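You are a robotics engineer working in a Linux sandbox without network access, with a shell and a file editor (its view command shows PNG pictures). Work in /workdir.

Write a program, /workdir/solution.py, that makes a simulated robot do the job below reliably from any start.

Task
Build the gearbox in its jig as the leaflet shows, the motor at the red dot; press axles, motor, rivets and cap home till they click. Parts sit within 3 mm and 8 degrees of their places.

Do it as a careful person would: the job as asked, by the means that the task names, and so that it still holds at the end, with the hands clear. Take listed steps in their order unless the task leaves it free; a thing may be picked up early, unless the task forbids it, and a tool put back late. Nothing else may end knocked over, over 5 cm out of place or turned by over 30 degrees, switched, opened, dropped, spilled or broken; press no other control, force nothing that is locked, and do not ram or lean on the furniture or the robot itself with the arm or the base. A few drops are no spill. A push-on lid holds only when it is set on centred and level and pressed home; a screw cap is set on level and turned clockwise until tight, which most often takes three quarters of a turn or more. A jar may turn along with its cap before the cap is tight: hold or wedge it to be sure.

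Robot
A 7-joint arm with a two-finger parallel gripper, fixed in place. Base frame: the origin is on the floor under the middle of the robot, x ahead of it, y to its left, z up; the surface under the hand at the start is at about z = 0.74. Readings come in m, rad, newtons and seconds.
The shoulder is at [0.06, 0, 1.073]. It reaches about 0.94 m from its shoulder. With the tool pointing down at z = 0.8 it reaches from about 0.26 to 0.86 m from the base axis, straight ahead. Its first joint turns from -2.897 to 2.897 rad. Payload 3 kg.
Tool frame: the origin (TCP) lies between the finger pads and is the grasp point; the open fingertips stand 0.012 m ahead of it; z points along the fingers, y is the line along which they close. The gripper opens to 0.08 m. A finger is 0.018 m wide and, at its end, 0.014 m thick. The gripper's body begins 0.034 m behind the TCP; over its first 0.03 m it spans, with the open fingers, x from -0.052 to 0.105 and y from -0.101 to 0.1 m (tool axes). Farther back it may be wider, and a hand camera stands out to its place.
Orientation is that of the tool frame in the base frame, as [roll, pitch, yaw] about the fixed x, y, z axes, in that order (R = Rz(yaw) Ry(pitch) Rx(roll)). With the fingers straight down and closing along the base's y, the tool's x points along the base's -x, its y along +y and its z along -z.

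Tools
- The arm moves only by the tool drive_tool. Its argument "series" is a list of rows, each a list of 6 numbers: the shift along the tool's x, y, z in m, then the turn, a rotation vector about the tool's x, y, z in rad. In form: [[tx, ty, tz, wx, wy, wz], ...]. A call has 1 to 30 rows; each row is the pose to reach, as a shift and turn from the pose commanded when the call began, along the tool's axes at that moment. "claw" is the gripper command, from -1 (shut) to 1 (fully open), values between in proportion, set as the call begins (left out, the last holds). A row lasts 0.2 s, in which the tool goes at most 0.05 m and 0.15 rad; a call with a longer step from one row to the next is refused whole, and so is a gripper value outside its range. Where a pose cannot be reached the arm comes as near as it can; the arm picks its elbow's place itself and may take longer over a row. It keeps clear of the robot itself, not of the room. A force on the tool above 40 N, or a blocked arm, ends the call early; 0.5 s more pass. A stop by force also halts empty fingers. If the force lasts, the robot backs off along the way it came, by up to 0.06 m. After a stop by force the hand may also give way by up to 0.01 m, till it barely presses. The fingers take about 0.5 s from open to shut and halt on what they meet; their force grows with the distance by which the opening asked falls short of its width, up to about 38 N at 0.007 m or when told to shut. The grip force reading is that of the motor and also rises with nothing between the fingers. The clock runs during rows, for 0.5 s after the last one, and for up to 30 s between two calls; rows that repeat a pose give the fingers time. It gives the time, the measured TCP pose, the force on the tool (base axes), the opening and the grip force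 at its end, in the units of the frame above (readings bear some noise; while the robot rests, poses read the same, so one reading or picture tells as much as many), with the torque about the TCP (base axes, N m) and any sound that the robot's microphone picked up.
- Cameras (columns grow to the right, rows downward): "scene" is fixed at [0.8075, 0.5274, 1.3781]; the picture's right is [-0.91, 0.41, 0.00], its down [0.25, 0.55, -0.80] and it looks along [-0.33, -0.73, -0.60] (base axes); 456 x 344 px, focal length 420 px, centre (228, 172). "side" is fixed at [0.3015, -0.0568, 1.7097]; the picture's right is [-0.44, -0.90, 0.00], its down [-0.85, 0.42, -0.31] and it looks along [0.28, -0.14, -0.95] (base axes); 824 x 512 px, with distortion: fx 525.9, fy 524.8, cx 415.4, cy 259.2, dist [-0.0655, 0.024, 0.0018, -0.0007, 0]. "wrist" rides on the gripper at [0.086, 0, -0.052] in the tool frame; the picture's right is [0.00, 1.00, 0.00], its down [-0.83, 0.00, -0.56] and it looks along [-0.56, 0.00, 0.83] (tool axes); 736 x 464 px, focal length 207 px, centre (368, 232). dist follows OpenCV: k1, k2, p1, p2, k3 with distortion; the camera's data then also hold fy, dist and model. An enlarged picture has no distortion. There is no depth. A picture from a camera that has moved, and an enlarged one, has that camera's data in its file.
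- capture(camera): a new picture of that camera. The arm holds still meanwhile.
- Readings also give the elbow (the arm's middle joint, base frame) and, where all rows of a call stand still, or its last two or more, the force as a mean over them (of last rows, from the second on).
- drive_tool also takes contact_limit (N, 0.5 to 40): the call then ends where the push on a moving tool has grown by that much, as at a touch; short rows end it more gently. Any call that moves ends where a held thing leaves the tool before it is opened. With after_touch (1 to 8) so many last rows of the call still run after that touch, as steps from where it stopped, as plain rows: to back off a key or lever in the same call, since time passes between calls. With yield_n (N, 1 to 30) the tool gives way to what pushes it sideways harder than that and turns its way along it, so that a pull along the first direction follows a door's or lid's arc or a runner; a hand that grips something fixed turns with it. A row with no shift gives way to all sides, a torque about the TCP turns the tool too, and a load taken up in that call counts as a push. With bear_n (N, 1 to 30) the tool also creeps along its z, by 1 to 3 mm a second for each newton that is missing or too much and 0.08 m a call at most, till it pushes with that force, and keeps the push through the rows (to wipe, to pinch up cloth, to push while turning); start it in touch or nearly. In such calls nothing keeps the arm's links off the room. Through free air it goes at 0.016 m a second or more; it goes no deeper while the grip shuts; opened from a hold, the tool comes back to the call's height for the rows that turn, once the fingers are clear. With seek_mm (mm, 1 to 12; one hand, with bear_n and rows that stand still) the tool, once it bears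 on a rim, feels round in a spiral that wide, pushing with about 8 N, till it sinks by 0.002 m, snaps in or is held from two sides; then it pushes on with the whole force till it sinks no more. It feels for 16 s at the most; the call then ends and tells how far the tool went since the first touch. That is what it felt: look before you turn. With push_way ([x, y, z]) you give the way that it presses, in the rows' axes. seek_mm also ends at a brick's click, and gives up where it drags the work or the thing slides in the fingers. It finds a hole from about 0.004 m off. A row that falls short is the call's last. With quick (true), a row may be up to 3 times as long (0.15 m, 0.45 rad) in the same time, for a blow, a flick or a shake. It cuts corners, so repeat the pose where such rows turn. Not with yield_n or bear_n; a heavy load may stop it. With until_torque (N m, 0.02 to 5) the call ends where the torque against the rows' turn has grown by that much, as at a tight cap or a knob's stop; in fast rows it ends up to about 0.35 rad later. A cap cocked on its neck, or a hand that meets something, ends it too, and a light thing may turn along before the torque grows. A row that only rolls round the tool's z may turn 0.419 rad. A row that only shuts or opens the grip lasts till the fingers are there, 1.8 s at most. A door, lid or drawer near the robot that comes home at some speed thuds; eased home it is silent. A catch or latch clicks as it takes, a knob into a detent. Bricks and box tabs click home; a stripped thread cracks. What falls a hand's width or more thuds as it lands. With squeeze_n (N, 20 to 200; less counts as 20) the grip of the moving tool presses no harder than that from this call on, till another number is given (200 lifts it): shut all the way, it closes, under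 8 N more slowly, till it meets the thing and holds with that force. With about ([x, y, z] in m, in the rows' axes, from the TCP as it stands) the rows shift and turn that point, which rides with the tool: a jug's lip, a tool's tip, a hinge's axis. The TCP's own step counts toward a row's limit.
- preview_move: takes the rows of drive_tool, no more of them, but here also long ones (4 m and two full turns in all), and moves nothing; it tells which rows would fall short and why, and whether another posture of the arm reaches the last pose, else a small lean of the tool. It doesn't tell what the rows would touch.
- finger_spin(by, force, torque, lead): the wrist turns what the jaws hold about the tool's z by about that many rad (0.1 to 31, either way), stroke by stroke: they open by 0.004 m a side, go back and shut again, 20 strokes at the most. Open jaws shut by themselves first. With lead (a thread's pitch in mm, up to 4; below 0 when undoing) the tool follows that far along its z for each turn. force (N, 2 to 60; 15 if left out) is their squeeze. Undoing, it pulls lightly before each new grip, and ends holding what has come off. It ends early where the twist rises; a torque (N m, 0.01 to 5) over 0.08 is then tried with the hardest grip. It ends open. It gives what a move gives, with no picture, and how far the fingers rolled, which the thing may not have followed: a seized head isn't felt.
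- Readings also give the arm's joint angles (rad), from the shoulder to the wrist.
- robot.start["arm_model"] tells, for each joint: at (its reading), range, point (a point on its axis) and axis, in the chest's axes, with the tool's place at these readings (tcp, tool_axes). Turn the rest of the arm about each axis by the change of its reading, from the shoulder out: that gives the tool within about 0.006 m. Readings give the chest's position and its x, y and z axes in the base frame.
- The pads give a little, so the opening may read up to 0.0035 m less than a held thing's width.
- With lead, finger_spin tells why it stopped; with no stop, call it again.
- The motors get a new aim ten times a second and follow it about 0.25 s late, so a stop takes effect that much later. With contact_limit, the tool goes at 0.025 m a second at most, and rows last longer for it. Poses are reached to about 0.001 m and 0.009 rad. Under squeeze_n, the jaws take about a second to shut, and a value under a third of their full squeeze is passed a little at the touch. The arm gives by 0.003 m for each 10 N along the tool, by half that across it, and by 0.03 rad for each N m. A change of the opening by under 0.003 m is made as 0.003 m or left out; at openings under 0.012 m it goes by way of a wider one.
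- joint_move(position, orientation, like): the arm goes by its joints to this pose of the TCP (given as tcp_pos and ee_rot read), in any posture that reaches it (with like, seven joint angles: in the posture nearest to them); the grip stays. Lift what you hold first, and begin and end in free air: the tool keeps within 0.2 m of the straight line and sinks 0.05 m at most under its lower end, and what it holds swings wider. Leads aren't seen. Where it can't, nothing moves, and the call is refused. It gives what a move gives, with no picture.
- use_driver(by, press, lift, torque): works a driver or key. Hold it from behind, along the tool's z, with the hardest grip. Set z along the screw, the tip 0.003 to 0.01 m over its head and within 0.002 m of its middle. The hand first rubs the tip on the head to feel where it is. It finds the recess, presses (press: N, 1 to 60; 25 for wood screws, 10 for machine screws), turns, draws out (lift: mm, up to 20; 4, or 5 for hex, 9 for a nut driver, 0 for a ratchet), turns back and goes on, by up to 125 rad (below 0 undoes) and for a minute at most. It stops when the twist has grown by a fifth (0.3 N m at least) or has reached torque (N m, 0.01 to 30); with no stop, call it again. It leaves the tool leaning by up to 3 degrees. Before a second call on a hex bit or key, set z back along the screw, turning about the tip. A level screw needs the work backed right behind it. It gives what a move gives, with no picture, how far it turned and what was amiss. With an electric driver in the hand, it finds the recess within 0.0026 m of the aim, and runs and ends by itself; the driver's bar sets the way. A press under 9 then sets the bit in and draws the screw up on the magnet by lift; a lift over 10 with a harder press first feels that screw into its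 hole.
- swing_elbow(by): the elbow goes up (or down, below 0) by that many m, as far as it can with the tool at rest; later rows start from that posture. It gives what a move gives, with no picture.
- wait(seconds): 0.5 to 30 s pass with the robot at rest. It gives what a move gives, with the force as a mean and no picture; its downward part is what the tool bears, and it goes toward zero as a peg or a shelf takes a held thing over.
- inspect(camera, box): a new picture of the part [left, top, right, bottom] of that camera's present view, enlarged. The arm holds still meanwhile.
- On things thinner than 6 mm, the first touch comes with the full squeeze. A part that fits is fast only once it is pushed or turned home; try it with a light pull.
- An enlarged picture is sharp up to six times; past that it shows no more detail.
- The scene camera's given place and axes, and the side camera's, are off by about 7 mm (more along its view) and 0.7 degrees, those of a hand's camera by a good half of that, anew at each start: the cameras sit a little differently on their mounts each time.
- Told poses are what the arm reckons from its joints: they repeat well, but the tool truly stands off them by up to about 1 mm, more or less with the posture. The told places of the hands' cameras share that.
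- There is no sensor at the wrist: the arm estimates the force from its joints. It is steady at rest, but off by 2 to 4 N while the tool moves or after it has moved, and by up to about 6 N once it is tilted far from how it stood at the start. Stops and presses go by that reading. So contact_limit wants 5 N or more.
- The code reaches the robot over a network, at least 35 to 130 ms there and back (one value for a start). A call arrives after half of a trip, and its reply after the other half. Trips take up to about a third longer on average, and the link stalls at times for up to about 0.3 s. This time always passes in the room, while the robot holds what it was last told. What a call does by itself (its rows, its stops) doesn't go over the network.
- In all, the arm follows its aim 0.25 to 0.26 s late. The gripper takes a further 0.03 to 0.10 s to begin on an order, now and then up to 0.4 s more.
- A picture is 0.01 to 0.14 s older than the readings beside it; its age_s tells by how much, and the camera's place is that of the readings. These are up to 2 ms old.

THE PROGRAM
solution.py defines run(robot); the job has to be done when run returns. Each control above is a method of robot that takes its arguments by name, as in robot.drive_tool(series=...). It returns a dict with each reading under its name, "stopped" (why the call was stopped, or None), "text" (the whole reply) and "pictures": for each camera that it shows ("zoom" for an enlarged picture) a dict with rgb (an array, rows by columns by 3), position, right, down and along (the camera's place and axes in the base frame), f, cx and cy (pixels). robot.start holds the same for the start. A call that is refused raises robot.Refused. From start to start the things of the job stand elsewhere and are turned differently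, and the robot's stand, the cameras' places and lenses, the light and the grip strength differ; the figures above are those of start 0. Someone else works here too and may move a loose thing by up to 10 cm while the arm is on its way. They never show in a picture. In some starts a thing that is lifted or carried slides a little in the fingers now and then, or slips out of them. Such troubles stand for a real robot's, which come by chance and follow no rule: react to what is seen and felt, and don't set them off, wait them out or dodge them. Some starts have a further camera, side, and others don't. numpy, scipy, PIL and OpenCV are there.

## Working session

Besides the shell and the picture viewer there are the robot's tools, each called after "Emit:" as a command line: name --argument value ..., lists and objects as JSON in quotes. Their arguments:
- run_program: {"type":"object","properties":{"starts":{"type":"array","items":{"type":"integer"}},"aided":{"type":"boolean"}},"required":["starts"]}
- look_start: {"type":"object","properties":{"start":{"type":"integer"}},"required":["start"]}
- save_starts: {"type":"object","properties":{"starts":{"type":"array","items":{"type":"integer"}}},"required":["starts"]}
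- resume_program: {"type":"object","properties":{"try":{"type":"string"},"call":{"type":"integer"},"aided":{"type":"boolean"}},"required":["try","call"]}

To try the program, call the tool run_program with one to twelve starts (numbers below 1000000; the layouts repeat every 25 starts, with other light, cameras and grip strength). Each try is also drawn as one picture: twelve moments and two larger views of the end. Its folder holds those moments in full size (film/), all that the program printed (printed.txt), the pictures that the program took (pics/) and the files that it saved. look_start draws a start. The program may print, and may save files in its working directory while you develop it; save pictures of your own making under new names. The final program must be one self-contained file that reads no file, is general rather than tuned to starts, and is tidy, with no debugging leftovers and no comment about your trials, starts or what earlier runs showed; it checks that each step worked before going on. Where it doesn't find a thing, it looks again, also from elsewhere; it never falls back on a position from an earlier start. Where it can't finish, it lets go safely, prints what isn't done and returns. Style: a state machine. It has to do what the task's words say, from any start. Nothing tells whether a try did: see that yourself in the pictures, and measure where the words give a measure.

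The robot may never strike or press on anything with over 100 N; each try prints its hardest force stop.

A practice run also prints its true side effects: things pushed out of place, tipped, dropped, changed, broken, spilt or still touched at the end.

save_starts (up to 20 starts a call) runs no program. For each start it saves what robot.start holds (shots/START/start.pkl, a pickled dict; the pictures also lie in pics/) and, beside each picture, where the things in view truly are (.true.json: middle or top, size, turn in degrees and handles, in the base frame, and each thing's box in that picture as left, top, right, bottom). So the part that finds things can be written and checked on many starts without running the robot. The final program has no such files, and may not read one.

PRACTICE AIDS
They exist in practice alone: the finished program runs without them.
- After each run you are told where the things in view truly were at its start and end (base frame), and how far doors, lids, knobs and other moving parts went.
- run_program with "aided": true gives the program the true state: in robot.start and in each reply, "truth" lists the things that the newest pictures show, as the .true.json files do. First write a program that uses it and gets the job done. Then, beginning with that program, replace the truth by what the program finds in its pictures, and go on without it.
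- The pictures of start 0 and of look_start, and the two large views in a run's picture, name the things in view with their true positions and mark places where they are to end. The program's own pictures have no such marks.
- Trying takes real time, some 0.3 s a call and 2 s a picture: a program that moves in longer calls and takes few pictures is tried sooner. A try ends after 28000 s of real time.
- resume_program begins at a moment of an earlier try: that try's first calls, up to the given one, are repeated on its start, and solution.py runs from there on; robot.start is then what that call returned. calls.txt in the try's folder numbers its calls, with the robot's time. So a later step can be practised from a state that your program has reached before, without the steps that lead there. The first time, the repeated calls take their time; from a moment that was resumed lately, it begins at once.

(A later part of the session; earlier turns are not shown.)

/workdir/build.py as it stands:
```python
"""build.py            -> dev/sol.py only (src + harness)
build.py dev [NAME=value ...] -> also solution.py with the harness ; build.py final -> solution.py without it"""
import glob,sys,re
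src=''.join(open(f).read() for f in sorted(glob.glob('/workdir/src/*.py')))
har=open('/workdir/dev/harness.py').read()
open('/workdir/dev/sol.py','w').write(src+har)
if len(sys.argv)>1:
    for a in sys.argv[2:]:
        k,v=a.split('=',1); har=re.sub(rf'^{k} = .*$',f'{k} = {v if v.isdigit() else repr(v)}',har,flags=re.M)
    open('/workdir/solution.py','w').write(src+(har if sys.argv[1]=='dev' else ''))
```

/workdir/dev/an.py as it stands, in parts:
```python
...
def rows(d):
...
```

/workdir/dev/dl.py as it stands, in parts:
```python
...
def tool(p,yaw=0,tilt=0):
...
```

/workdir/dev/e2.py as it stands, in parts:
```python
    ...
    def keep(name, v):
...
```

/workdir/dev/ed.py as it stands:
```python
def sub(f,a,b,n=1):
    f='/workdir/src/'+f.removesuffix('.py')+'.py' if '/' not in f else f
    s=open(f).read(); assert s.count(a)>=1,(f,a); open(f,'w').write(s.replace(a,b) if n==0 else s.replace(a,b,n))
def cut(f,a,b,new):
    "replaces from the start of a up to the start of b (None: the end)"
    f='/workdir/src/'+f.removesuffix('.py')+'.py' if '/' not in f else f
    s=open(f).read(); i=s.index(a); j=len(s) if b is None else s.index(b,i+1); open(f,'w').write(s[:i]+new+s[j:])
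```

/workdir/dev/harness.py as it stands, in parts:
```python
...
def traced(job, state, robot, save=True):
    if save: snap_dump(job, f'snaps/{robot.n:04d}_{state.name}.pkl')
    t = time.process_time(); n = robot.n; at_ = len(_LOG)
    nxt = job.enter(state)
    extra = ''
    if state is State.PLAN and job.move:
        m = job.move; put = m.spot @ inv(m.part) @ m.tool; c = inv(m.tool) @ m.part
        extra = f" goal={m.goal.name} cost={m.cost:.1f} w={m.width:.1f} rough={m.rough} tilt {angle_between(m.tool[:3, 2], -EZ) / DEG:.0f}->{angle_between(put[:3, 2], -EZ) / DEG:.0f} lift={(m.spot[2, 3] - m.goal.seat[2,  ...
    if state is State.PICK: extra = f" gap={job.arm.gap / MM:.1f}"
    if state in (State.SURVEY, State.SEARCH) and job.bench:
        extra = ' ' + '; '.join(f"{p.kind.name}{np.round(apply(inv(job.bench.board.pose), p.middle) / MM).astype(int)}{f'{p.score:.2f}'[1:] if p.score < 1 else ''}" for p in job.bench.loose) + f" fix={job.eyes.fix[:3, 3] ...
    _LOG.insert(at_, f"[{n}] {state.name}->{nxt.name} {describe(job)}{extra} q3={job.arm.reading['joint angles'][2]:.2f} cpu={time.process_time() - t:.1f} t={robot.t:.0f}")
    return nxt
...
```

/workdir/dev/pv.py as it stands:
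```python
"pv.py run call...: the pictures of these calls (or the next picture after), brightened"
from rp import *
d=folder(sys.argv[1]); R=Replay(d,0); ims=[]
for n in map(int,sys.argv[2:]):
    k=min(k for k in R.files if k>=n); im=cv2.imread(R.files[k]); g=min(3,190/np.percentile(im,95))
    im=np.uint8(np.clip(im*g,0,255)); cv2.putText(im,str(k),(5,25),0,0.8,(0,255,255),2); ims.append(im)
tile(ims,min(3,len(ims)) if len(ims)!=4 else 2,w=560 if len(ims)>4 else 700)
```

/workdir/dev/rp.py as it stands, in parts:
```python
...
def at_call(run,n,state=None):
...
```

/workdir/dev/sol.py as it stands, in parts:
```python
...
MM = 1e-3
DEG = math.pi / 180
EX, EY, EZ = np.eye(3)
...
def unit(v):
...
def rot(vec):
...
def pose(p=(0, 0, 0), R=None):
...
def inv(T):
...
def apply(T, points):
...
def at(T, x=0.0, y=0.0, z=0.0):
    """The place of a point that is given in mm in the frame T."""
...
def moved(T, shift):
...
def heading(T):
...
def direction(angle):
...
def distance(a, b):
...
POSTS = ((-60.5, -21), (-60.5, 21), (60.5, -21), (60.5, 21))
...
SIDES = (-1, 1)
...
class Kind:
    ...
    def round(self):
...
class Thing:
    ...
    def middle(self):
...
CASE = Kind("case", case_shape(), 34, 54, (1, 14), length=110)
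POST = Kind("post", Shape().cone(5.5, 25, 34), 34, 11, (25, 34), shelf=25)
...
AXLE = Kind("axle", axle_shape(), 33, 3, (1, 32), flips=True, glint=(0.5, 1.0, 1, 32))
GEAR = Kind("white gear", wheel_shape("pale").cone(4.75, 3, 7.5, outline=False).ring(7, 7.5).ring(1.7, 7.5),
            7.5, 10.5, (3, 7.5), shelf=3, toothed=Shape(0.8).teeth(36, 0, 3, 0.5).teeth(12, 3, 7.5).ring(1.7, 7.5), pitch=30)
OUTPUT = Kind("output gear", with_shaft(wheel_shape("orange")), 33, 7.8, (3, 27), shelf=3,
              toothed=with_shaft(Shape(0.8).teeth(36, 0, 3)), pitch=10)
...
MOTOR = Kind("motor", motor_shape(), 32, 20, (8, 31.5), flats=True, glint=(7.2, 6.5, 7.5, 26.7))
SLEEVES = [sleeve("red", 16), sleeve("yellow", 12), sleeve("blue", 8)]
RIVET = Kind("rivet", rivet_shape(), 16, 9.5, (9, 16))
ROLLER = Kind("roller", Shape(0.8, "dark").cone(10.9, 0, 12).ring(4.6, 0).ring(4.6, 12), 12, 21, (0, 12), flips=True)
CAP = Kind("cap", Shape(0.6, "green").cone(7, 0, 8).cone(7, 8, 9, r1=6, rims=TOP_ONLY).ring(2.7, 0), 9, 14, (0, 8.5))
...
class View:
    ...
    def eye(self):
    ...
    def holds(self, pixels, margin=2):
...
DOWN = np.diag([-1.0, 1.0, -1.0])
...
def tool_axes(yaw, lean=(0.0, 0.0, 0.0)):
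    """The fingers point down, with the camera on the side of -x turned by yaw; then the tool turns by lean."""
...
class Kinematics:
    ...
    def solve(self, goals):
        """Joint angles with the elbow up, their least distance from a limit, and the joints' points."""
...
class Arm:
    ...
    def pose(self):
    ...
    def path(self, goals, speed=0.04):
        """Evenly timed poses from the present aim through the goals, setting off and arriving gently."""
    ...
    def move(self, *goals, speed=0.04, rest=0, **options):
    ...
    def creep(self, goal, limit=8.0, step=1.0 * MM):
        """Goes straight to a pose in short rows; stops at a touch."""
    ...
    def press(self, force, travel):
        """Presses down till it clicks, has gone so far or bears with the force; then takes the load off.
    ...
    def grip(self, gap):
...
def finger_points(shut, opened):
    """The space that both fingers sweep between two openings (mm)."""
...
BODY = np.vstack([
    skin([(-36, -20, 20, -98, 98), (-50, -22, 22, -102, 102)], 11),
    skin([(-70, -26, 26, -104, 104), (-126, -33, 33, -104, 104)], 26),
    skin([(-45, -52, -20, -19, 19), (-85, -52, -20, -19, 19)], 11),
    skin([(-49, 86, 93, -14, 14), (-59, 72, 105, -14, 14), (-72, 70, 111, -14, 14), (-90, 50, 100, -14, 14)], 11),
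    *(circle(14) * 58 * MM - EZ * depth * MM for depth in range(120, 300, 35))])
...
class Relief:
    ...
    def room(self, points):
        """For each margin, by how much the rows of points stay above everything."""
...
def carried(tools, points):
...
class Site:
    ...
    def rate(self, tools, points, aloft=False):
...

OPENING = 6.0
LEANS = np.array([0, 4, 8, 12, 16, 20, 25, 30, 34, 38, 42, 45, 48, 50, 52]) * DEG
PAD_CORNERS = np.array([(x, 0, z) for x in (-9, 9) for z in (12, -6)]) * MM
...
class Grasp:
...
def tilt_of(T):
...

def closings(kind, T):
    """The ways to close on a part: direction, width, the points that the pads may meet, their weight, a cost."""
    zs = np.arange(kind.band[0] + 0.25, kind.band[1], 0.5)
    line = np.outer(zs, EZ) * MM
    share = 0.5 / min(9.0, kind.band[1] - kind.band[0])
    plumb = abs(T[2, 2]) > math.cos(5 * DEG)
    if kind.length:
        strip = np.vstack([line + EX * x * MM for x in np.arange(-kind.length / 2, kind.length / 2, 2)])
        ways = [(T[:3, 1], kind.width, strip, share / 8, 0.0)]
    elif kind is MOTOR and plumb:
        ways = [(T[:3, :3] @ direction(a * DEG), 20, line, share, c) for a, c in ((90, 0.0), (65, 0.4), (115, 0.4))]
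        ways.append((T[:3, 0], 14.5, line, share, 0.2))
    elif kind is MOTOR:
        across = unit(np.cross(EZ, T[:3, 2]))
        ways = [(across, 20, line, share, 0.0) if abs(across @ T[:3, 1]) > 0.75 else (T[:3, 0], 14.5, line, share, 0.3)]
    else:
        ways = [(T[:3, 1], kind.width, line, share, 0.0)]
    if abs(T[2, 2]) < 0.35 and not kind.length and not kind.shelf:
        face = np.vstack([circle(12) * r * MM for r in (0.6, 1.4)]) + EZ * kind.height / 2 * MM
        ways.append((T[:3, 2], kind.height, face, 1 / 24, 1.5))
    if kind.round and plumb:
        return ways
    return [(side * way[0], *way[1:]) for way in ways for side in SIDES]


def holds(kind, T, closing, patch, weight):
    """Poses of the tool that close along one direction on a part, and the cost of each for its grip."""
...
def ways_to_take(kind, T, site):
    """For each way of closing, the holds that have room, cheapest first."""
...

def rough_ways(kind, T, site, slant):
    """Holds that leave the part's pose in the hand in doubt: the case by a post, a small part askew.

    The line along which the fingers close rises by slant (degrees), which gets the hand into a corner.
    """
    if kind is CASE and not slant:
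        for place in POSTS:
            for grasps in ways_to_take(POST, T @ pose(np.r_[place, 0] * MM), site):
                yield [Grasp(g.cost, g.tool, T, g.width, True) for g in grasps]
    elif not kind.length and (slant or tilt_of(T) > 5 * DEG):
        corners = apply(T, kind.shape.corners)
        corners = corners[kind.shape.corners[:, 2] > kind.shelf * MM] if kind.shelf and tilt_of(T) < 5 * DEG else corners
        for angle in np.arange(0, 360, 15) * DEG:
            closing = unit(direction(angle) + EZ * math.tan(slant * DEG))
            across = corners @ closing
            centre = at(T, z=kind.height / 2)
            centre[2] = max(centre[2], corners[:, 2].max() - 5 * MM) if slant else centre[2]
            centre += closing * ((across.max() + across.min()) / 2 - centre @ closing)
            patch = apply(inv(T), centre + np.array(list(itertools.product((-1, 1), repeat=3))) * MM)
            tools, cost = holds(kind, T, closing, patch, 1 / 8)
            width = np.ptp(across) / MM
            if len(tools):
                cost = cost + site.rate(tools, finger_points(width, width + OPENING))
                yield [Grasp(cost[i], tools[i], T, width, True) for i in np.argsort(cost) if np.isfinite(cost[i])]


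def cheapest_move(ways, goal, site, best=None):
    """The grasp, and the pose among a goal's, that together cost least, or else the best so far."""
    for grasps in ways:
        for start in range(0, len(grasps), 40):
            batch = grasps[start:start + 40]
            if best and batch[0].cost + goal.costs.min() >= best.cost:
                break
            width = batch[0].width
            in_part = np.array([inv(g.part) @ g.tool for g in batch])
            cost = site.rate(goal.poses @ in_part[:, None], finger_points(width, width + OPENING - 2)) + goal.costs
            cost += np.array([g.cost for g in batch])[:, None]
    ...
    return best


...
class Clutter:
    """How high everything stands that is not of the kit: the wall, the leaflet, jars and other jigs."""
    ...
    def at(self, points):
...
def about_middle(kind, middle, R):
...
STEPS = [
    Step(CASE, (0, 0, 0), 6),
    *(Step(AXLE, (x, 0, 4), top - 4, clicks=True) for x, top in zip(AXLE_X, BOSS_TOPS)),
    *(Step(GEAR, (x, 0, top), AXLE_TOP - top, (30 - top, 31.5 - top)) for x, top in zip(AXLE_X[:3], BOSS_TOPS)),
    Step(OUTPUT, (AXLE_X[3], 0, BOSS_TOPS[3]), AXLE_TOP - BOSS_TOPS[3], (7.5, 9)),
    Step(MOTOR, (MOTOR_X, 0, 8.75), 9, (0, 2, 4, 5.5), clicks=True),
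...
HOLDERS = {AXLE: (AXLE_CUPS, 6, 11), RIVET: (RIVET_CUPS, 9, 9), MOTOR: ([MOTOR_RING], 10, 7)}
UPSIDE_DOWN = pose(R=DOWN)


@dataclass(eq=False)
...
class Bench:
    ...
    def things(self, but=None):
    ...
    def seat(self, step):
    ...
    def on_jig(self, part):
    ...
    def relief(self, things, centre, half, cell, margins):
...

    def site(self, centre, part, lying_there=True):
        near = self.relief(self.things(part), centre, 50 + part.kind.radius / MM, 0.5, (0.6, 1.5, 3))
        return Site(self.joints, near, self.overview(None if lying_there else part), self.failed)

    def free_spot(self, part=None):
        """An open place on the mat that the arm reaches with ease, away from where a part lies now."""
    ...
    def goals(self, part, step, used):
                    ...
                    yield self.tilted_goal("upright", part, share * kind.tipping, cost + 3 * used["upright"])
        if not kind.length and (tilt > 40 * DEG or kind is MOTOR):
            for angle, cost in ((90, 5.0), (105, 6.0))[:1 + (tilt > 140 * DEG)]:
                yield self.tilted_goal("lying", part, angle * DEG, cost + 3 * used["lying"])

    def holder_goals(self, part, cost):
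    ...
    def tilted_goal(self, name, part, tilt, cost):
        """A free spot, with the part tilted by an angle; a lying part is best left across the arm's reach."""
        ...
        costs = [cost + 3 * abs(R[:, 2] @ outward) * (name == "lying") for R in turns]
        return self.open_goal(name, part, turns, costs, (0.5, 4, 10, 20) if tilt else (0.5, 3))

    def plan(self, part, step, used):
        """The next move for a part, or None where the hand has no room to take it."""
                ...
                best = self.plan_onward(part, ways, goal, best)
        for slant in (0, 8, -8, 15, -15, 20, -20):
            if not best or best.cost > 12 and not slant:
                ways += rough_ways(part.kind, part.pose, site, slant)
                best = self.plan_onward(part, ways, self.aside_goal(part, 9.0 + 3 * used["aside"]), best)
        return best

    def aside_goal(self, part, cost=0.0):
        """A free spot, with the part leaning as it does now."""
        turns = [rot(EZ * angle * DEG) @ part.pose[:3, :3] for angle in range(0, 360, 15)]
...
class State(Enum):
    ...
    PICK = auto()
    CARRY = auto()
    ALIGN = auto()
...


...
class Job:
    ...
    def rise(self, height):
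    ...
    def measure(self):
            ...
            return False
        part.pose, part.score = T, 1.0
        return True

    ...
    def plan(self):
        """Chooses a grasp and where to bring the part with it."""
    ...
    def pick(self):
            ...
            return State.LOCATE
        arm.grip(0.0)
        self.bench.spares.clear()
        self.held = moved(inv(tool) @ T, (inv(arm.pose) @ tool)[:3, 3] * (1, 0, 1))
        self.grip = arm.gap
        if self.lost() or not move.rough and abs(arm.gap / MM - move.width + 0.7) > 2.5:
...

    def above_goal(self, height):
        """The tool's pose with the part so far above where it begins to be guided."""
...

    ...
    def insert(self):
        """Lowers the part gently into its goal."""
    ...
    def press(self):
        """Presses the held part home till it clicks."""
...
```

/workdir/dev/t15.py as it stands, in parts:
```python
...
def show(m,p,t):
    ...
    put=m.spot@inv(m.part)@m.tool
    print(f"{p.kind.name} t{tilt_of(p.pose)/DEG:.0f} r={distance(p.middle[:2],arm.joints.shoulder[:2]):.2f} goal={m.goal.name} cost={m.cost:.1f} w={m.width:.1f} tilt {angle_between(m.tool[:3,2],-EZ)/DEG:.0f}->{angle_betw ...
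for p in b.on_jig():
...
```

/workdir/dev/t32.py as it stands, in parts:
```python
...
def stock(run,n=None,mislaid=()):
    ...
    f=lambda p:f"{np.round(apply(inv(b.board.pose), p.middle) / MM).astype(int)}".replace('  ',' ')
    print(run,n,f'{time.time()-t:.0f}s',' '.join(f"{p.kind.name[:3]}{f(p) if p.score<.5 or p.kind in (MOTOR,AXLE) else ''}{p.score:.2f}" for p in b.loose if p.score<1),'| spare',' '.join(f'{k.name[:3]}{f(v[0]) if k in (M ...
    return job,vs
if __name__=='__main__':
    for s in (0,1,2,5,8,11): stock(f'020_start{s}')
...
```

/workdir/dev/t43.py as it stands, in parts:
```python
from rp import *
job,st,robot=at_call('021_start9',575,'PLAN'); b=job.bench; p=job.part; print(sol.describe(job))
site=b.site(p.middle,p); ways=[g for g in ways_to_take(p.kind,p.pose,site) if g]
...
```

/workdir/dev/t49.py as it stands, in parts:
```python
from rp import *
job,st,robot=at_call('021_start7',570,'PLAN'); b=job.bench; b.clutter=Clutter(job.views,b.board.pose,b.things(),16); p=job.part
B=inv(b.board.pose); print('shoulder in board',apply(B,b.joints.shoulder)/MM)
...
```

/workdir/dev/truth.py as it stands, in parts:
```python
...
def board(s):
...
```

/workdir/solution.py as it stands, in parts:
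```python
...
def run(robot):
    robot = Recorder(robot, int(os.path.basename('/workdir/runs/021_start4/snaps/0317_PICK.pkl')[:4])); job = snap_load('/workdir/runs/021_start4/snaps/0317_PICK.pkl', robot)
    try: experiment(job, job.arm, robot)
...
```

View /workdir/m.png

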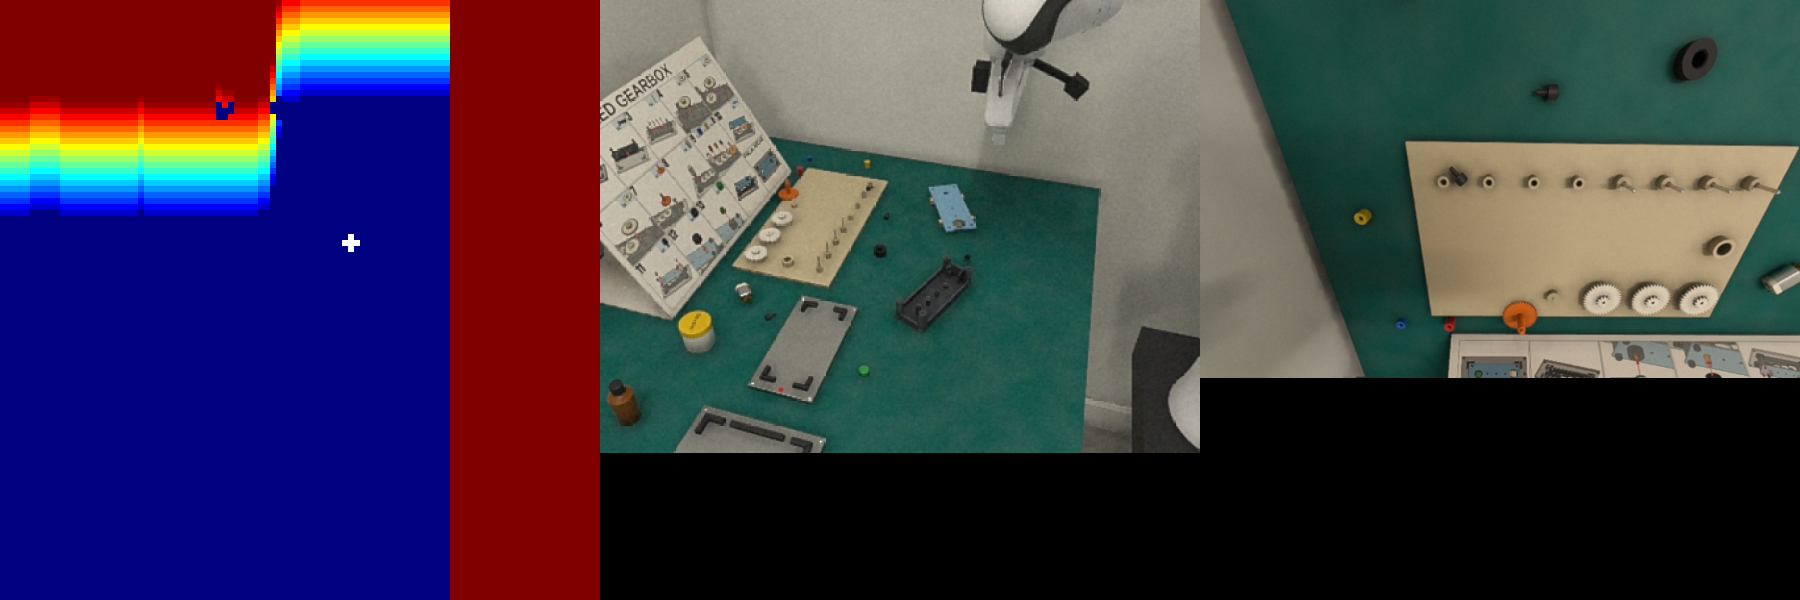

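```bash
cd /workdir && cat > /tmp/e.py <<'EOF'
import sys; sys.path.insert(0,'/workdir/dev')
from ed import *
cut('f_plan','''def rough_ways(''','''def cheapest_move(''','''def rough_ways(kind, T, site, slant, sweep):
    """Holds that leave the part's pose in the hand in doubt: the case by a post, a small part askew.

    Two things get the hand into a corner. The line along which the fingers close may rise by slant
    (degrees), and the hand may stand off by sweep (mm), so that one finger pushes the part to the other.
    """
    if kind is CASE and not slant and not sweep:
        for place in POSTS:
            for grasps in ways_to_take(POST, T @ pose(np.r_[place, 0] * MM), site):
                yield [Grasp(g.cost, g.tool, T, g.width, True) for g in grasps]
    elif not kind.length and (slant or sweep or tilt_of(T) > 5 * DEG):
        corners = apply(T, kind.shape.corners)
        corners = corners[kind.shape.corners[:, 2] > kind.shelf * MM] if kind.shelf and tilt_of(T) < 5 * DEG else corners
        for angle in np.arange(0, 360, 15) * DEG:
            closing = unit(direction(angle) + EZ * math.tan(slant * DEG))
            across = corners @ closing
            centre = at(T, z=kind.height / 2)
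            centre[2] = max(centre[2], corners[:, 2].max() - 5 * MM) if slant else centre[2]
            centre += closing * ((across.max() + across.min()) / 2 - centre @ closing)
            patch = apply(inv(T), centre + np.array(list(itertools.product((-1, 1), repeat=3))) * MM)
            tools, cost = holds(kind, T, closing, patch, 1 / 8)
            width = np.ptp(across) / MM
            span = min(width + 2 * sweep, 80 - OPENING)
            if len(tools):
                tools[:, :3, 3] += closing * (span - width) / 2 * MM
                cost = cost + site.rate(tools, finger_points(width, span + OPENING))
                yield [Grasp(cost[i], tools[i], T, span, True) for i in np.argsort(cost) if np.isfinite(cost[i])]


''')
sub('i_bench','''        for slant in (0, 8, -8, 15, -15, 20, -20):
            if not best or best.cost > 12 and not slant:
                ways += rough_ways(part.kind, part.pose, site, slant)
''','''        for slant, sweep in ROUGH_WAYS:
            if not best or best.cost > 14 and not slant and not sweep:
                ways += rough_ways(part.kind, part.pose, site, slant, sweep)
''')
sub('i_bench','''UPSIDE_DOWN = pose(R=DOWN)
''','''UPSIDE_DOWN = pose(R=DOWN)
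ROUGH_WAYS = ((0, 0), (8, 0), (-8, 0), (15, 0), (-15, 0), (0, 16), (20, 0), (-20, 0), (0, 33), (-4, 33), (4, 33))
''')
sub('f_plan','''    else:
        ways = [(T[:3, 1], kind.width, line, share, 0.0)]
    if abs(T[2, 2]) < 0.35 and not kind.length and not kind.shelf:''','''    elif lies_thin(kind, T):
        ways = [(T[:3, 1], kind.width, line - 1.2 * MM * EX, 4 * share, 0.0)]
    else:
        ways = [(T[:3, 1], kind.width, line, share, 0.0)]
    if abs(T[2, 2]) < 0.35 and not kind.length and not kind.shelf and kind is not AXLE:''')
sub('f_plan','''def closings(kind, T):''','''def lies_thin(kind, T):
    """Whether the fingers have to touch the ground to get hold of a part."""
    return kind is AXLE and abs(T[2, 2]) < 0.2


def closings(kind, T):''')
sub('j_job','''        arm.grip(0.0)
        self.bench.spares.clear()
        self.held = moved(inv(tool) @ T, (inv(arm.pose) @ tool)[:3, 3] * (1, 0, 1))
''','''        if lies_thin(kind, T):
            arm.press(6, 2.5 * MM)
        arm.grip(0.0)
        self.bench.spares.clear()
        self.held = moved(inv(tool) @ T, (inv(arm.pose) @ tool)[:3, 3] * (1, 0, 1))
        if move.rough and not kind.length:
            self.held[1, 3] -= at(self.held, z=kind.height / 2)[1]
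''')
sub('j_job','''        part.pose, part.score = T, 1.0
''','''        part.pose, part.score = moved(T, EZ * max(bench.floor - np.vstack(found.blocks)[:, 2].min(), 0.0)), 1.0
''')
EOF
python /tmp/e.py && python build.py && cd dev && cat > t50.py <<'EOF'
from rp import *
def show(job,p):
    b=job.bench; t=time.time(); m=b.plan(p,job.step,Counter())
    if not m: print(p.kind.name,None,round(time.time()-t)); return
    put=m.spot@inv(m.part)@m.tool; c=inv(m.tool)@m.part
    print(p.kind.name,f't{tilt_of(p.pose)/DEG:.0f}',m.goal.name,f'cost {m.cost:.1f} w {m.width:.1f} rough {m.rough} tilt {tilt_of(m.tool@UPSIDE_DOWN)/DEG:.0f}->{tilt_of(put@UPSIDE_DOWN)/DEG:.0f} slant {np.arcsin(m.tool[2,1])/DEG:.0f} spot t{tilt_of(m.spot)/DEG:.0f} low {(apply(m.spot,p.kind.shape.corners)[:,2].min()-b.floor)/MM:.1f} mid',at(c,z=p.kind.height/2)/MM,f'{time.time()-t:.0f}s')
    return m
if __name__=='__main__':
    job,st,robot=at_call('021_start7',570,'PLAN'); b=job.bench; b.clutter=Clutter(job.views,b.board.pose,b.things(),16); show(job,job.part)
    job,st,robot=at_call('021_start4',540,'PLAN'); b=job.bench; p=job.part; p.pose[2,3]+=b.floor-np.vstack(p.blocks)[:,2].min(); show(job,p)
    job,st,robot=at_call('021_start9',575,'PLAN'); show(job,job.part)
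    b=job.bench; spot=at(b.board.pose,-100,-250); b.loose.remove(job.part)
    for kind,tilt in ((GEAR,180),(GEAR,165),(OUTPUT,117),(OUTPUT,180),(SLEEVES[0],90),(SLEEVES[2],90),(CAP,180),(CAP,90),(ROLLER,90),(MOTOR,180),(MOTOR,90),(AXLE,90),(RIVET,90)):
      for yaw in (20,110):
        T=about_middle(kind,spot,rot(EZ*yaw*DEG)@rot(EY*tilt*DEG)); T[2,3]+=b.floor-apply(T,kind.shape.corners)[:,2].min(); p=Thing(kind,T); b.loose.append(p)
        job.step=next(s for s in STEPS if s.kind is kind); keep=b.built; b.built={s:keep.get(s) or Thing(s.kind,b.seat(s)) for s in STEPS[:STEPS.index(job.step)]}
        show(job,p); b.loose.remove(p); b.built=keep
EOF
python t50.py
```

```text
blue sleeve None 25
axle None 45
rivet t180 lying cost 9.8 w 9.5 rough False tilt 48->27 slant 0 spot t105 low 4.0 mid [-3.551  0.     7.291] 2s
white gear t180 lying cost 8.5 w 35.0 rough False tilt 42->33 slant 0 spot t105 low 0.5 mid [-5.333  0.    11.332] 2s
white gear t180 lying cost 8.5 w 35.0 rough False tilt 42->33 slant 0 spot t105 low 0.5 mid [-5.333  0.    11.332] 2s
white gear t165 lying cost 7.4 w 35.0 rough False tilt 42->33 slant 0 spot t90 low 0.5 mid [-5.029  0.    10.124] 3s
white gear t165 lying cost 7.5 w 35.0 rough False tilt 42->33 slant 0 spot t90 low 0.5 mid [-5.029 -0.    10.124] 2s
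output gear t117 lying cost 5.7 w 7.8 rough False tilt 20->7 slant 0 spot t90 low 0.5 mid [-0.996 -0.     9.273] 3s
output gear t117 lying cost 5.7 w 7.8 rough False tilt 4->23 slant 0 spot t90 low 0.5 mid [-0.98   0.     5.881] 3s
output gear t180 lying cost 8.3 w 7.8 rough False tilt 42->33 slant 0 spot t105 low 0.5 mid [1.994 0.    3.194] 3s
output gear t180 lying cost 8.3 w 7.8 rough False tilt 42->33 slant 0 spot t105 low 0.5 mid [1.994 0.    3.194] 3s
red sleeve t90 lying cost 5.4 w 9.6 rough False tilt 0->0 slant 0 spot t90 low 0.5 mid [0.  0.  7.8] 4s
red sleeve t90 lying cost 5.5 w 9.6 rough False tilt 0->0 slant 0 spot t90 low 0.5 mid [-0.   0.   7.8] 4s
blue sleeve t90 lying cost 5.4 w 9.6 rough False tilt 0->0 slant 0 spot t90 low 0.5 mid [0.  0.  7.8] 4s
blue sleeve t90 lying cost 5.5 w 9.6 rough False tilt 0->0 slant 0 spot t90 low 0.5 mid [ 0.  -0.   7.8] 5s
cap t180 lying cost 9.7 w 14.0 rough False tilt 30->45 slant 0 spot t105 low 4.0 mid [ 3.539  0.    10.88 ] 3s
cap t180 lying cost 9.7 w 14.0 rough False tilt 30->45 slant 0 spot t105 low 4.0 mid [ 3.539  0.    10.88 ] 3s
cap t90 lying cost 5.4 w 14.0 rough False tilt 0->0 slant 0 spot t90 low 0.5 mid [-0.25 -0.    5.8 ] 5s
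cap t90 lying cost 5.5 w 14.0 rough False tilt 0->0 slant 0 spot t90 low 0.5 mid [ 0.25 -0.    5.8 ] 4s
roller t90 lying cost 5.4 w 21.0 rough False tilt 0->0 slant 0 spot t90 low 0.5 mid [ 0.  -0.   6.6] 9s
roller t90 lying cost 5.5 w 21.0 rough False tilt 0->0 slant 0 spot t90 low 0.5 mid [-0.   0.   6.6] 13s
motor t180 lying cost 8.3 w 20.0 rough False tilt 42->33 slant 0 spot t105 low 0.5 mid [-0.304  0.     7.988] 19s
motor t180 lying cost 8.4 w 20.0 rough False tilt 42->33 slant 0 spot t105 low 0.5 mid [-0.304 -0.     7.988] 23s
motor t90 lying cost 5.4 w 20.0 rough False tilt 0->0 slant 0 spot t90 low 0.5 mid [ 6.75 -0.    6.4 ] 4s
motor t90 lying cost 5.4 w 20.0 rough False tilt 0->0 slant 0 spot t90 low 0.5 mid [-0.75  0.    6.4 ] 4s
axle t90 seat cost 4.0 w 3.0 rough False tilt 48->42 slant 0 spot t0 low 12.1 mid [-0.352 -0.    20.558] 2s
axle t90 seat cost 4.1 w 3.0 rough False tilt 48->42 slant 0 spot t180 low 12.1 mid [-0.352  0.    20.558] 2s
rivet t90 lying cost 5.4 w 9.5 rough False tilt 0->0 slant 0 spot t90 low 0.5 mid [ 4.5  -0.    7.85] 2s
rivet t90 lying cost 5.5 w 9.5 rough False tilt 0->0 slant 0 spot t90 low 0.5 mid [-4.5   0.    7.85] 2s
```

```bash
cd /workdir && cat > /tmp/e.py <<'EOF'
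import sys; sys.path.insert(0,'/workdir/dev')
from ed import *
sub('i_bench','''        if not kind.length and (tilt > 40 * DEG or kind is MOTOR):
            for angle, cost in ((90, 5.0), (105, 6.0))[:1 + (tilt > 140 * DEG)]:
                yield self.tilted_goal("lying", part, angle * DEG, cost + 3 * used["lying"])
''','''        if not kind.length and kind is not GEAR and tilt > 40 * DEG:
            for angle, cost in ((90, 5.0), (105, 6.0)) if tilt > 140 * DEG else ((90, 9.0),):
                yield self.tilted_goal("lying", part, angle * DEG, cost + 4 * used["lying"])
''')
sub('i_bench','''self.aside_goal(part, 9.0 + 3 * used["aside"])''','''self.aside_goal(part, 11.0 + 6 * used["aside"])''')
sub('i_bench','''best.cost > 14 and''','''best.cost > 16 and''')
EOF
python /tmp/e.py && python build.py && cd dev && cat > t51.py <<'EOF'
from t50 import *
job,st,robot=at_call('021_start4',540,'PLAN'); b=job.bench; p=job.part; p.pose[2,3]+=b.floor-np.vstack(p.blocks)[:,2].min()
print([(t.kind.name,np.round((t.middle-p.middle)/MM)) for t in b.things(p) if distance(t.middle,p.middle)<0.1], b.clutter.at(p.middle[None,None]))
job7,st,robot=at_call('021_start7',570,'PLAN'); b=job7.bench; b.clutter=Clutter(job7.views,b.board.pose,b.things(),16); p=job7.part
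site=b.site(p.middle,p); rows=[]
for yaw in range(0,360,5):
  for tx in (-20,-15,-10,-5,0,5,10,15,20):
    for ty in (-50,-45,-40,-35,-30,-25,-20,20,25,30,35,40):
      for off in (-33,-20,0,20,33):
        R=tool_axes(yaw*DEG+heading(b.board.pose))@rot(EY*ty*DEG)@rot(EX*tx*DEG); rows.append((yaw,tx,ty,off,pose(p.middle+EZ*0.004-R[:,2]*0.007+R[:,1]*off*MM,R)))
A=np.array([r[-1] for r in rows]); q,room,pts=b.joints.solve(A); ok=np.where(room>0.02)[0]
t=np.concatenate([site.far.room(carried(A[c],BODY))[0] for c in np.array_split(ok,20)])
for i in np.argsort(-t)[:30]: print(rows[ok[i]][:4],round(room[ok[i]],2),round(t[i]/MM),end='; ')
EOF
python t51.py; python pv.py 021_start4 534 536 538 540
```

```text
[('plate rest', array([-16.,   4.,  -2.]))] [[0.]]
(5, -15, -20, -33) 0.42 9; (0, -15, -20, -33) 0.41 8; (340, -10, -20, -33) 0.05 8; (350, -10, -20, -33) 0.23 5; (340, -15, -20, -33) 0.3 3; (155, 15, 20, 33) 0.23 3; (350, -15, -20, -33) 0.37 3; (150, 15, 20, 33) 0.14 3; (95, 15, -20, 33) 0.34 3; (345, -15, -20, -33) 0.34 3; (335, -15, -20, -33) 0.23 1; (95, 15, -25, 33) 0.42 1; (90, 15, -25, 33) 0.39 1; (85, 10, -25, 33) 0.34 1; (355, -15, -20, -33) 0.4 0; (10, -15, -20, -33) 0.41 0; (340, -15, -20, -20) 0.07 0; (0, -20, -20, -20) 0.39 -2; (345, -10, -20, -33) 0.16 -2; (10, -20, -20, -33) 0.44 -2; (5, -20, -20, -33) 0.45 -2; (0, -20, -20, -33) 0.45 -2; (15, -20, -20, -33) 0.43 -2; (350, -15, -20, -20) 0.22 -3; (345, -15, -20, -20) 0.17 -3; (85, 10, -30, 33) 0.41 -3; (255, -5, 40, -33) 0.04 -4; (15, -15, -25, -33) 0.44 -4; (15, -20, -25, -33) 0.44 -4; (10, -20, -25, -33) 0.45 -4; 
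```

View /workdir/m.png

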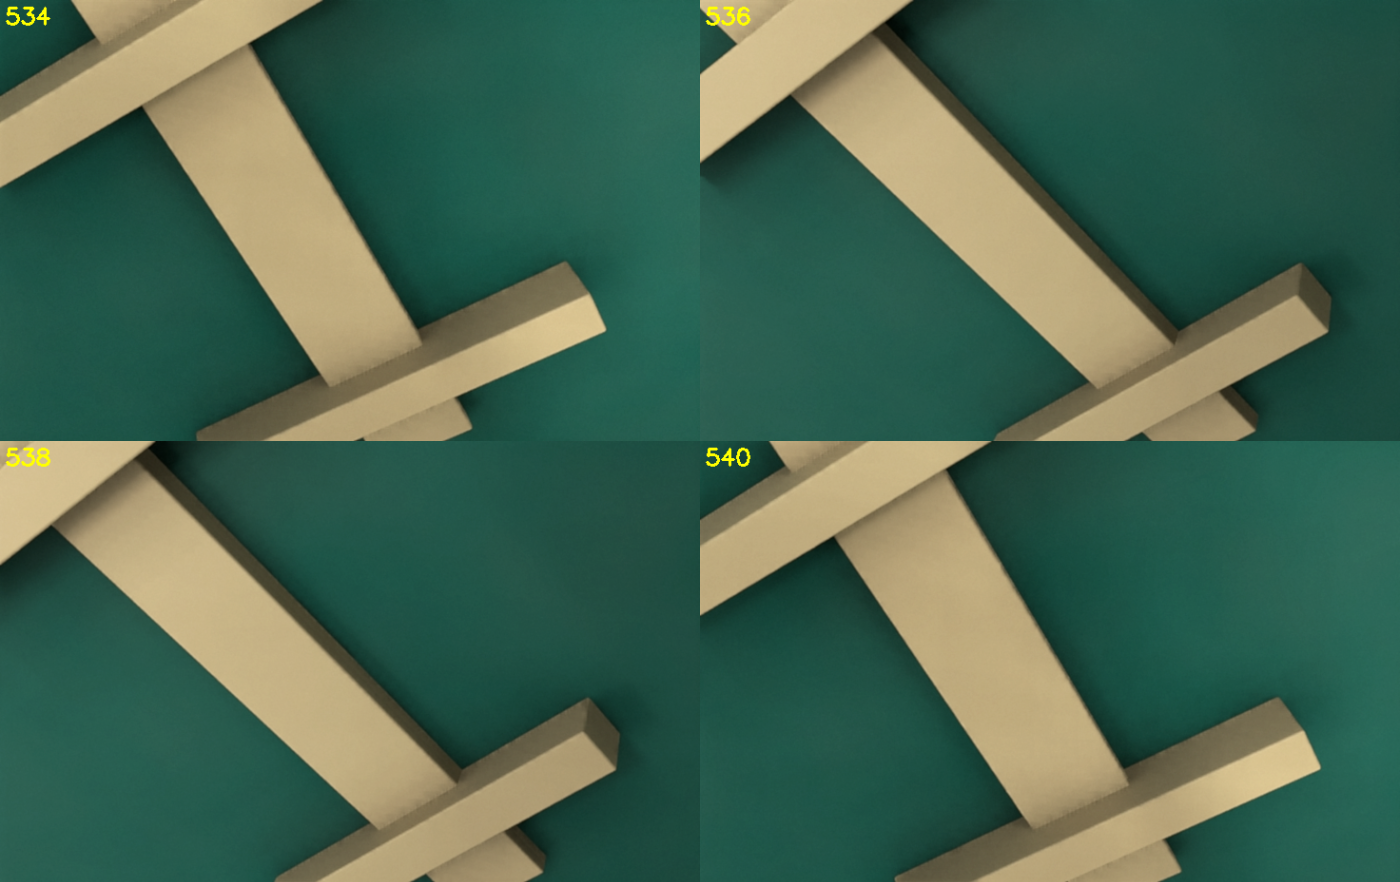

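```bash
cd /workdir && cat > /tmp/e.py <<'EOF'
import sys; sys.path.insert(0,'/workdir/dev')
from ed import *
sub('f_plan','def rough_ways(kind, T, site, slant, sweep):','def rough_ways(kind, T, site, slant):')
cut('f_plan','''    Two things get the hand''','''        for place in POSTS:''','''    The line along which the fingers close rises by slant (degrees), which gets the hand into a corner.
    """
    if kind is CASE and not slant:
''')
sub('f_plan','(slant or sweep or tilt_of(T)','(slant or tilt_of(T)')
cut('f_plan','''            span = min(width + 2 * sweep''','''def cheapest_move(''','''            if len(tools):
                cost = cost + site.rate(tools, finger_points(width, width + OPENING))
                yield [Grasp(cost[i], tools[i], T, width, True) for i in np.argsort(cost) if np.isfinite(cost[i])]


def way_to_rake(kind, T, site, toward):
    """How one finger of the open hand best draws a part some way toward a place, or None."""
    corners, middle = apply(T, kind.shape.corners), at(T, z=kind.height / 2)
    fingers = finger_points(80, 80)
    tools, shifts = [], []
    for yaw, slant, lean in itertools.product(range(0, 360, 10), (0, 5, 10, 15), range(-40, 41, 10)):
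        R = tool_axes(yaw * DEG) @ rot(EY * lean * DEG) @ rot(EX * slant * DEG)
        behind = unit(R[:, 1] * (1, 1, 0))
        place = middle + behind * (((corners - middle) @ behind).max() + 3 * MM) - R @ (-lean / 6, 40, 12) * MM
        place[2] = corners[:, 2].min() + MM - (fingers @ R[2]).min()
        tools.append(pose(place, R))
        shifts.append(pose(-behind * RAKE * MM) - np.eye(4))
    tools, shifts = np.array(tools), np.array(shifts)
    cost = sum(site.rate(tools + share * shifts, fingers) for share in (0, 0.33, 0.67, 1)) / 4
    cost -= 2 * unit(shifts[:, :3, 3]) @ unit(toward - middle)
    i = cost.argmin()
    return Grasp(cost[i], tools[i], T, 80 - OPENING, True, spot=T + shifts[i]) if np.isfinite(cost[i]) else None


''')
sub('f_plan','''OPENING = 6.0
''','''OPENING = 6.0           # by how many mm the fingers stand wider than a part
RAKE = 45.0             # how many mm a part is drawn out of a corner
''')
sub('i_bench','''        for slant, sweep in ROUGH_WAYS:
            if not best or best.cost > 16 and not slant and not sweep:
                ways += rough_ways(part.kind, part.pose, site, slant, sweep)
''','''        for slant in (0, 8, -8, 15, -15, 20, -20):
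            if not best or best.cost > 16 and not slant:
                ways += rough_ways(part.kind, part.pose, site, slant)
''')
sub('i_bench','''ROUGH_WAYS = ((0, 0), (8, 0), (-8, 0), (15, 0), (-15, 0), (0, 16), (20, 0), (-20, 0), (0, 33), (-4, 33), (4, 33))
''','')
sub('i_bench','''used["aside"]), best)
        return best
''','''used["aside"]), best)
        if not best and not part.kind.length and not self.on_jig(part):
            best = way_to_rake(part.kind, part.pose, site, self.free_spot(part))
        return best
''')
sub('i_bench','''50 + part.kind.radius / MM, 0.5''','''130 + part.kind.radius / MM if wide else 50 + part.kind.radius / MM, 0.5''')
sub('i_bench','''        near = self.relief(self.things(part), centre, 130 + part.kind.radius / MM if wide else 50 + part.kind.radius / MM, 0.5, (0.6, 1.5, 3))
''','''        near = self.relief(self.things(part), centre, reach + part.kind.radius / MM, 0.5, (0.6, 1.5, 3))
''')
sub('i_bench','''def site(self, centre, part, lying_there=True):''','''def site(self, centre, part, lying_there=True, reach=50):''')
sub('i_bench','''way_to_rake(part.kind, part.pose, site, self''','''way_to_rake(part.kind, part.pose, self.site(part.middle, part, reach=160), self''')
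sub('j_job','''        if move.rough and not kind.length:
            self.held[1, 3] -= at(self.held, z=kind.height / 2)[1]
''','')
sub('j_job','''        if lies_thin(kind, T):
''','''        if not move.goal:
            return State.RAKE
        if lies_thin(kind, T):
''')
sub('j_job','''    def above_goal(self, height):''','''    def rake(self):
        """Draws a part that the hand has no room to take out of its corner."""
        start = self.arm.aim
        self.arm.creep(moved(start, self.move.spot[:3, 3] - self.move.part[:3, 3]), step=2.5 * MM)
        self.part.pose = moved(self.part.pose, (self.arm.aim - start)[:3, 3] * (1, 1, 0))
        self.rise(40 * MM)
        return State.LOCATE

    def above_goal(self, height):''')
sub('j_job','''    CARRY = auto()''','''    RAKE = auto()
    CARRY = auto()''')
sub('/workdir/dev/harness.py','goal={m.goal.name}',"goal={m.goal.name if m.goal else 'rake'}")
sub('/workdir/dev/harness.py','lift={(m.spot[2, 3] - m.goal.seat[2, 3]) / MM:.1f}',"lift={(m.spot[2, 3] - m.goal.seat[2, 3]) / MM if m.goal else 0:.1f}")
sub('/workdir/dev/t50.py','m.goal.name,',"m.goal.name if m.goal else 'rake',")
sub('/workdir/dev/t50.py',"""    job,st,robot=at_call('021_start4',540,'PLAN'); b=job.bench; p=job.part; p.pose[2,3]+=b.floor-np.vstack(p.blocks)[:,2].min(); show(job,p)\n""","")
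EOF
python /tmp/e.py && python build.py && cd dev && python t50.py
```

```text
blue sleeve None 17
rivet t180 lying cost 9.8 w 9.5 rough False tilt 48->27 slant 0 spot t105 low 4.0 mid [-3.551  0.     7.291] 2s
white gear t180 aside cost 11.2 w 35.0 rough False tilt 0->0 slant 0 spot t180 low 1.5 mid [ 0.   -0.    9.05] 5s
white gear t180 aside cost 11.2 w 35.0 rough False tilt 0->0 slant 0 spot t180 low 1.5 mid [ 0.   -0.    9.05] 5s
white gear t165 upright cost 10.3 w 35.0 rough False tilt 50->38 slant 0 spot t77 low 0.5 mid [-4.359  0.    11.227] 1s
white gear t165 upright cost 10.4 w 35.0 rough False tilt 50->38 slant 0 spot t77 low 0.5 mid [-4.359  0.    11.227] 1s
output gear t117 upright cost 7.0 w 7.8 rough False tilt 38->36 slant 0 spot t43 low 0.5 mid [-0.501 -0.     5.949] 3s
output gear t117 upright cost 7.2 w 7.8 rough False tilt 38->36 slant 0 spot t43 low 0.5 mid [-0.501 -0.     5.949] 3s
output gear t180 lying cost 8.3 w 7.8 rough False tilt 42->33 slant 0 spot t105 low 0.5 mid [1.994 0.    3.194] 3s
output gear t180 lying cost 8.3 w 7.8 rough False tilt 42->33 slant 0 spot t105 low 0.5 mid [1.994 0.    3.194] 3s
red sleeve t90 upright cost 6.8 w 9.6 rough False tilt 48->32 slant 0 spot t10 low 0.5 mid [-3.773  0.    11.528] 4s
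red sleeve t90 upright cost 6.8 w 9.6 rough False tilt 48->32 slant 0 spot t170 low 0.5 mid [-3.773  0.    11.528] 4s
blue sleeve t90 upright cost 7.0 w 9.6 rough False tilt 12->47 slant 0 spot t149 low 0.5 mid [-3.196 -0.    10.298] 4s
blue sleeve t90 upright cost 7.0 w 9.6 rough False tilt 45->30 slant 0 spot t165 low 4.0 mid [-4.659 -0.    10.401] 5s
cap t180 lying cost 9.7 w 14.0 rough False tilt 30->45 slant 0 spot t105 low 4.0 mid [ 3.539  0.    10.88 ] 2s
cap t180 lying cost 9.7 w 14.0 rough False tilt 30->45 slant 0 spot t105 low 4.0 mid [ 3.539  0.    10.88 ] 2s
cap t90 upright cost 6.2 w 14.0 rough False tilt 42->31 slant 0 spot t17 low 4.0 mid [-3.344 -0.     8.749] 4s
cap t90 upright cost 6.3 w 14.0 rough False tilt 42->31 slant 0 spot t17 low 4.0 mid [-3.344 -0.     8.749] 4s
roller t90 upright cost 5.5 w 21.0 rough False tilt 38->34 slant 0 spot t18 low 0.5 mid [ 2.485 -0.     9.171] 9s
roller t90 upright cost 5.5 w 21.0 rough False tilt 38->34 slant 0 spot t162 low 0.5 mid [2.485 0.    9.171] 13s
motor t180 lying cost 8.3 w 20.0 rough False tilt 42->33 slant 0 spot t105 low 0.5 mid [-0.304  0.     7.988] 19s
motor t180 lying cost 8.4 w 20.0 rough False tilt 42->33 slant 0 spot t105 low 0.5 mid [-0.304 -0.     7.988] 22s
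motor t90 seat cost 5.8 w 20.0 rough False tilt 30->60 slant 0 spot t0 low 22.3 mid [-12.75    0.     17.167] 3s
motor t90 holder cost 6.2 w 20.0 rough False tilt 48->42 slant 0 spot t0 low 10.0 mid [ 3.382  0.    16.187] 3s
axle t90 seat cost 4.0 w 3.0 rough False tilt 48->42 slant 0 spot t0 low 12.1 mid [-0.352 -0.    20.558] 2s
axle t90 seat cost 4.1 w 3.0 rough False tilt 48->42 slant 0 spot t180 low 12.1 mid [-0.352  0.    20.558] 2s
rivet t90 holder cost 7.6 w 9.5 rough False tilt 50->40 slant 0 spot t0 low 11.0 mid [-1.981 -0.    13.908] 2s
rivet t90 holder cost 7.7 w 9.5 rough False tilt 50->40 slant 0 spot t0 low 11.0 mid [-1.981 -0.    13.908] 2s
```

```bash
cd /workdir && cat > /tmp/e.py <<'EOF'
import sys; sys.path.insert(0,'/workdir/dev')
from ed import *
cut('f_plan','''    for yaw, slant, lean in itertools.product(range(0, 360, 10)''','''        place[2] =''','''    for yaw, side, slant, lean in itertools.product(range(0, 360, 10), SIDES, (0, 5, 10, 15), range(-40, 41, 10)):
        R = tool_axes(yaw * DEG) @ rot(EY * lean * DEG) @ rot(EX * side * slant * DEG)
        behind = unit(side * R[:, 1] * (1, 1, 0))
        place = middle + behind * (((corners - middle) @ behind).max() + 3 * MM) - R @ (-lean / 6, side * 40, 12) * MM
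''')
sub('i_bench','(0.5, 4, 10, 20) if tilt','(0.5, 4, 12, 28) if tilt')
EOF
python /tmp/e.py && python build.py && cd dev && timeout 100 python t50.py | head -5
```

```text
(no output)
```

```bash
cd /workdir/dev && timeout 60 python -u t50.py | head -5
```

```text
blue sleeve None 16
rivet t180 lying cost 9.8 w 9.5 rough False tilt 48->27 slant 0 spot t105 low 4.0 mid [-3.551  0.     7.291] 2s
white gear t180 upright cost 15.7 w 35.0 rough False tilt 52->51 slant 0 spot t77 low 28.0 mid [-7.419 -0.    10.531] 1s
white gear t180 upright cost 15.7 w 35.0 rough False tilt 52->51 slant 0 spot t77 low 28.0 mid [-7.419 -0.    10.531] 1s
white gear t165 upright cost 10.3 w 35.0 rough False tilt 50->38 slant 0 spot t77 low 0.5 mid [-4.359  0.    11.227] 1sTraceback (most recent call last):
  File "/workdir/dev/t50.py", line 16, in <module>
    show(job,p); b.loose.remove(p); b.built=keep
    ~~~~^^^^^^^
  File "/workdir/dev/t50.py", line 6, in show
    print(p.kind.name,f't{tilt_of(p.pose)/DEG:.0f}',m.goal.name if m.goal else 'rake',f'cost {m.cost:.1f} w {m.width:.1f} rough {m.rough} tilt {tilt_of(m.tool@UPSIDE_DOWN)/DEG:.0f}->{tilt_of(put@UPSIDE_DOWN)/DEG:.0f} slant {np.arcsin(m.tool[2,1])/DEG:.0f} spot t{tilt_of(m.spot)/DEG:.0f} low {(apply(m.spot,p.kind.shape.corners)[:,2].min()-b.floor)/MM:.1f} mid',at(c,z=p.kind.height/2)/MM,f'{time.time()-t:.0f}s')
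    ~~~~~^^^^^^^^^^^^^^^^^^^^^^^^^^^^^^^^^^^^^^^^^^^^^^^^^^^^^^^^^^^^^^^^^^^^^^^^^^^^^^^^^^^^^^^^^^^^^^^^^^^^^^^^^^^^^^^^^^^^^^^^^^^^^^^^^^^^^^^^^^^^^^^^^^^^^^^^^^^^^^^^^^^^^^^^^^^^^^^^^^^^^^^^^^^^^^^^^^^^^^^^^^^^^^^^^^^^^^^^^^^^^^^^^^^^^^^^^^^^^^^^^^^^^^^^^^^^^^^^^^^^^^^^^^^^^^^^^^^^^^^^^^^^^^^^^^^^^^^^^^^^^^^^^^^^^^^^^^^^^^^^^^^^^^^^^^^^^^^^^^^^^^^^^^^^^^^^^^^^^^^^^^^^^^^^^^^^^^^^^^^^^^^^^^^^^^^^^^^^^^^^^^^^
BrokenPipeError: [Errno 32] Broken pipe
```

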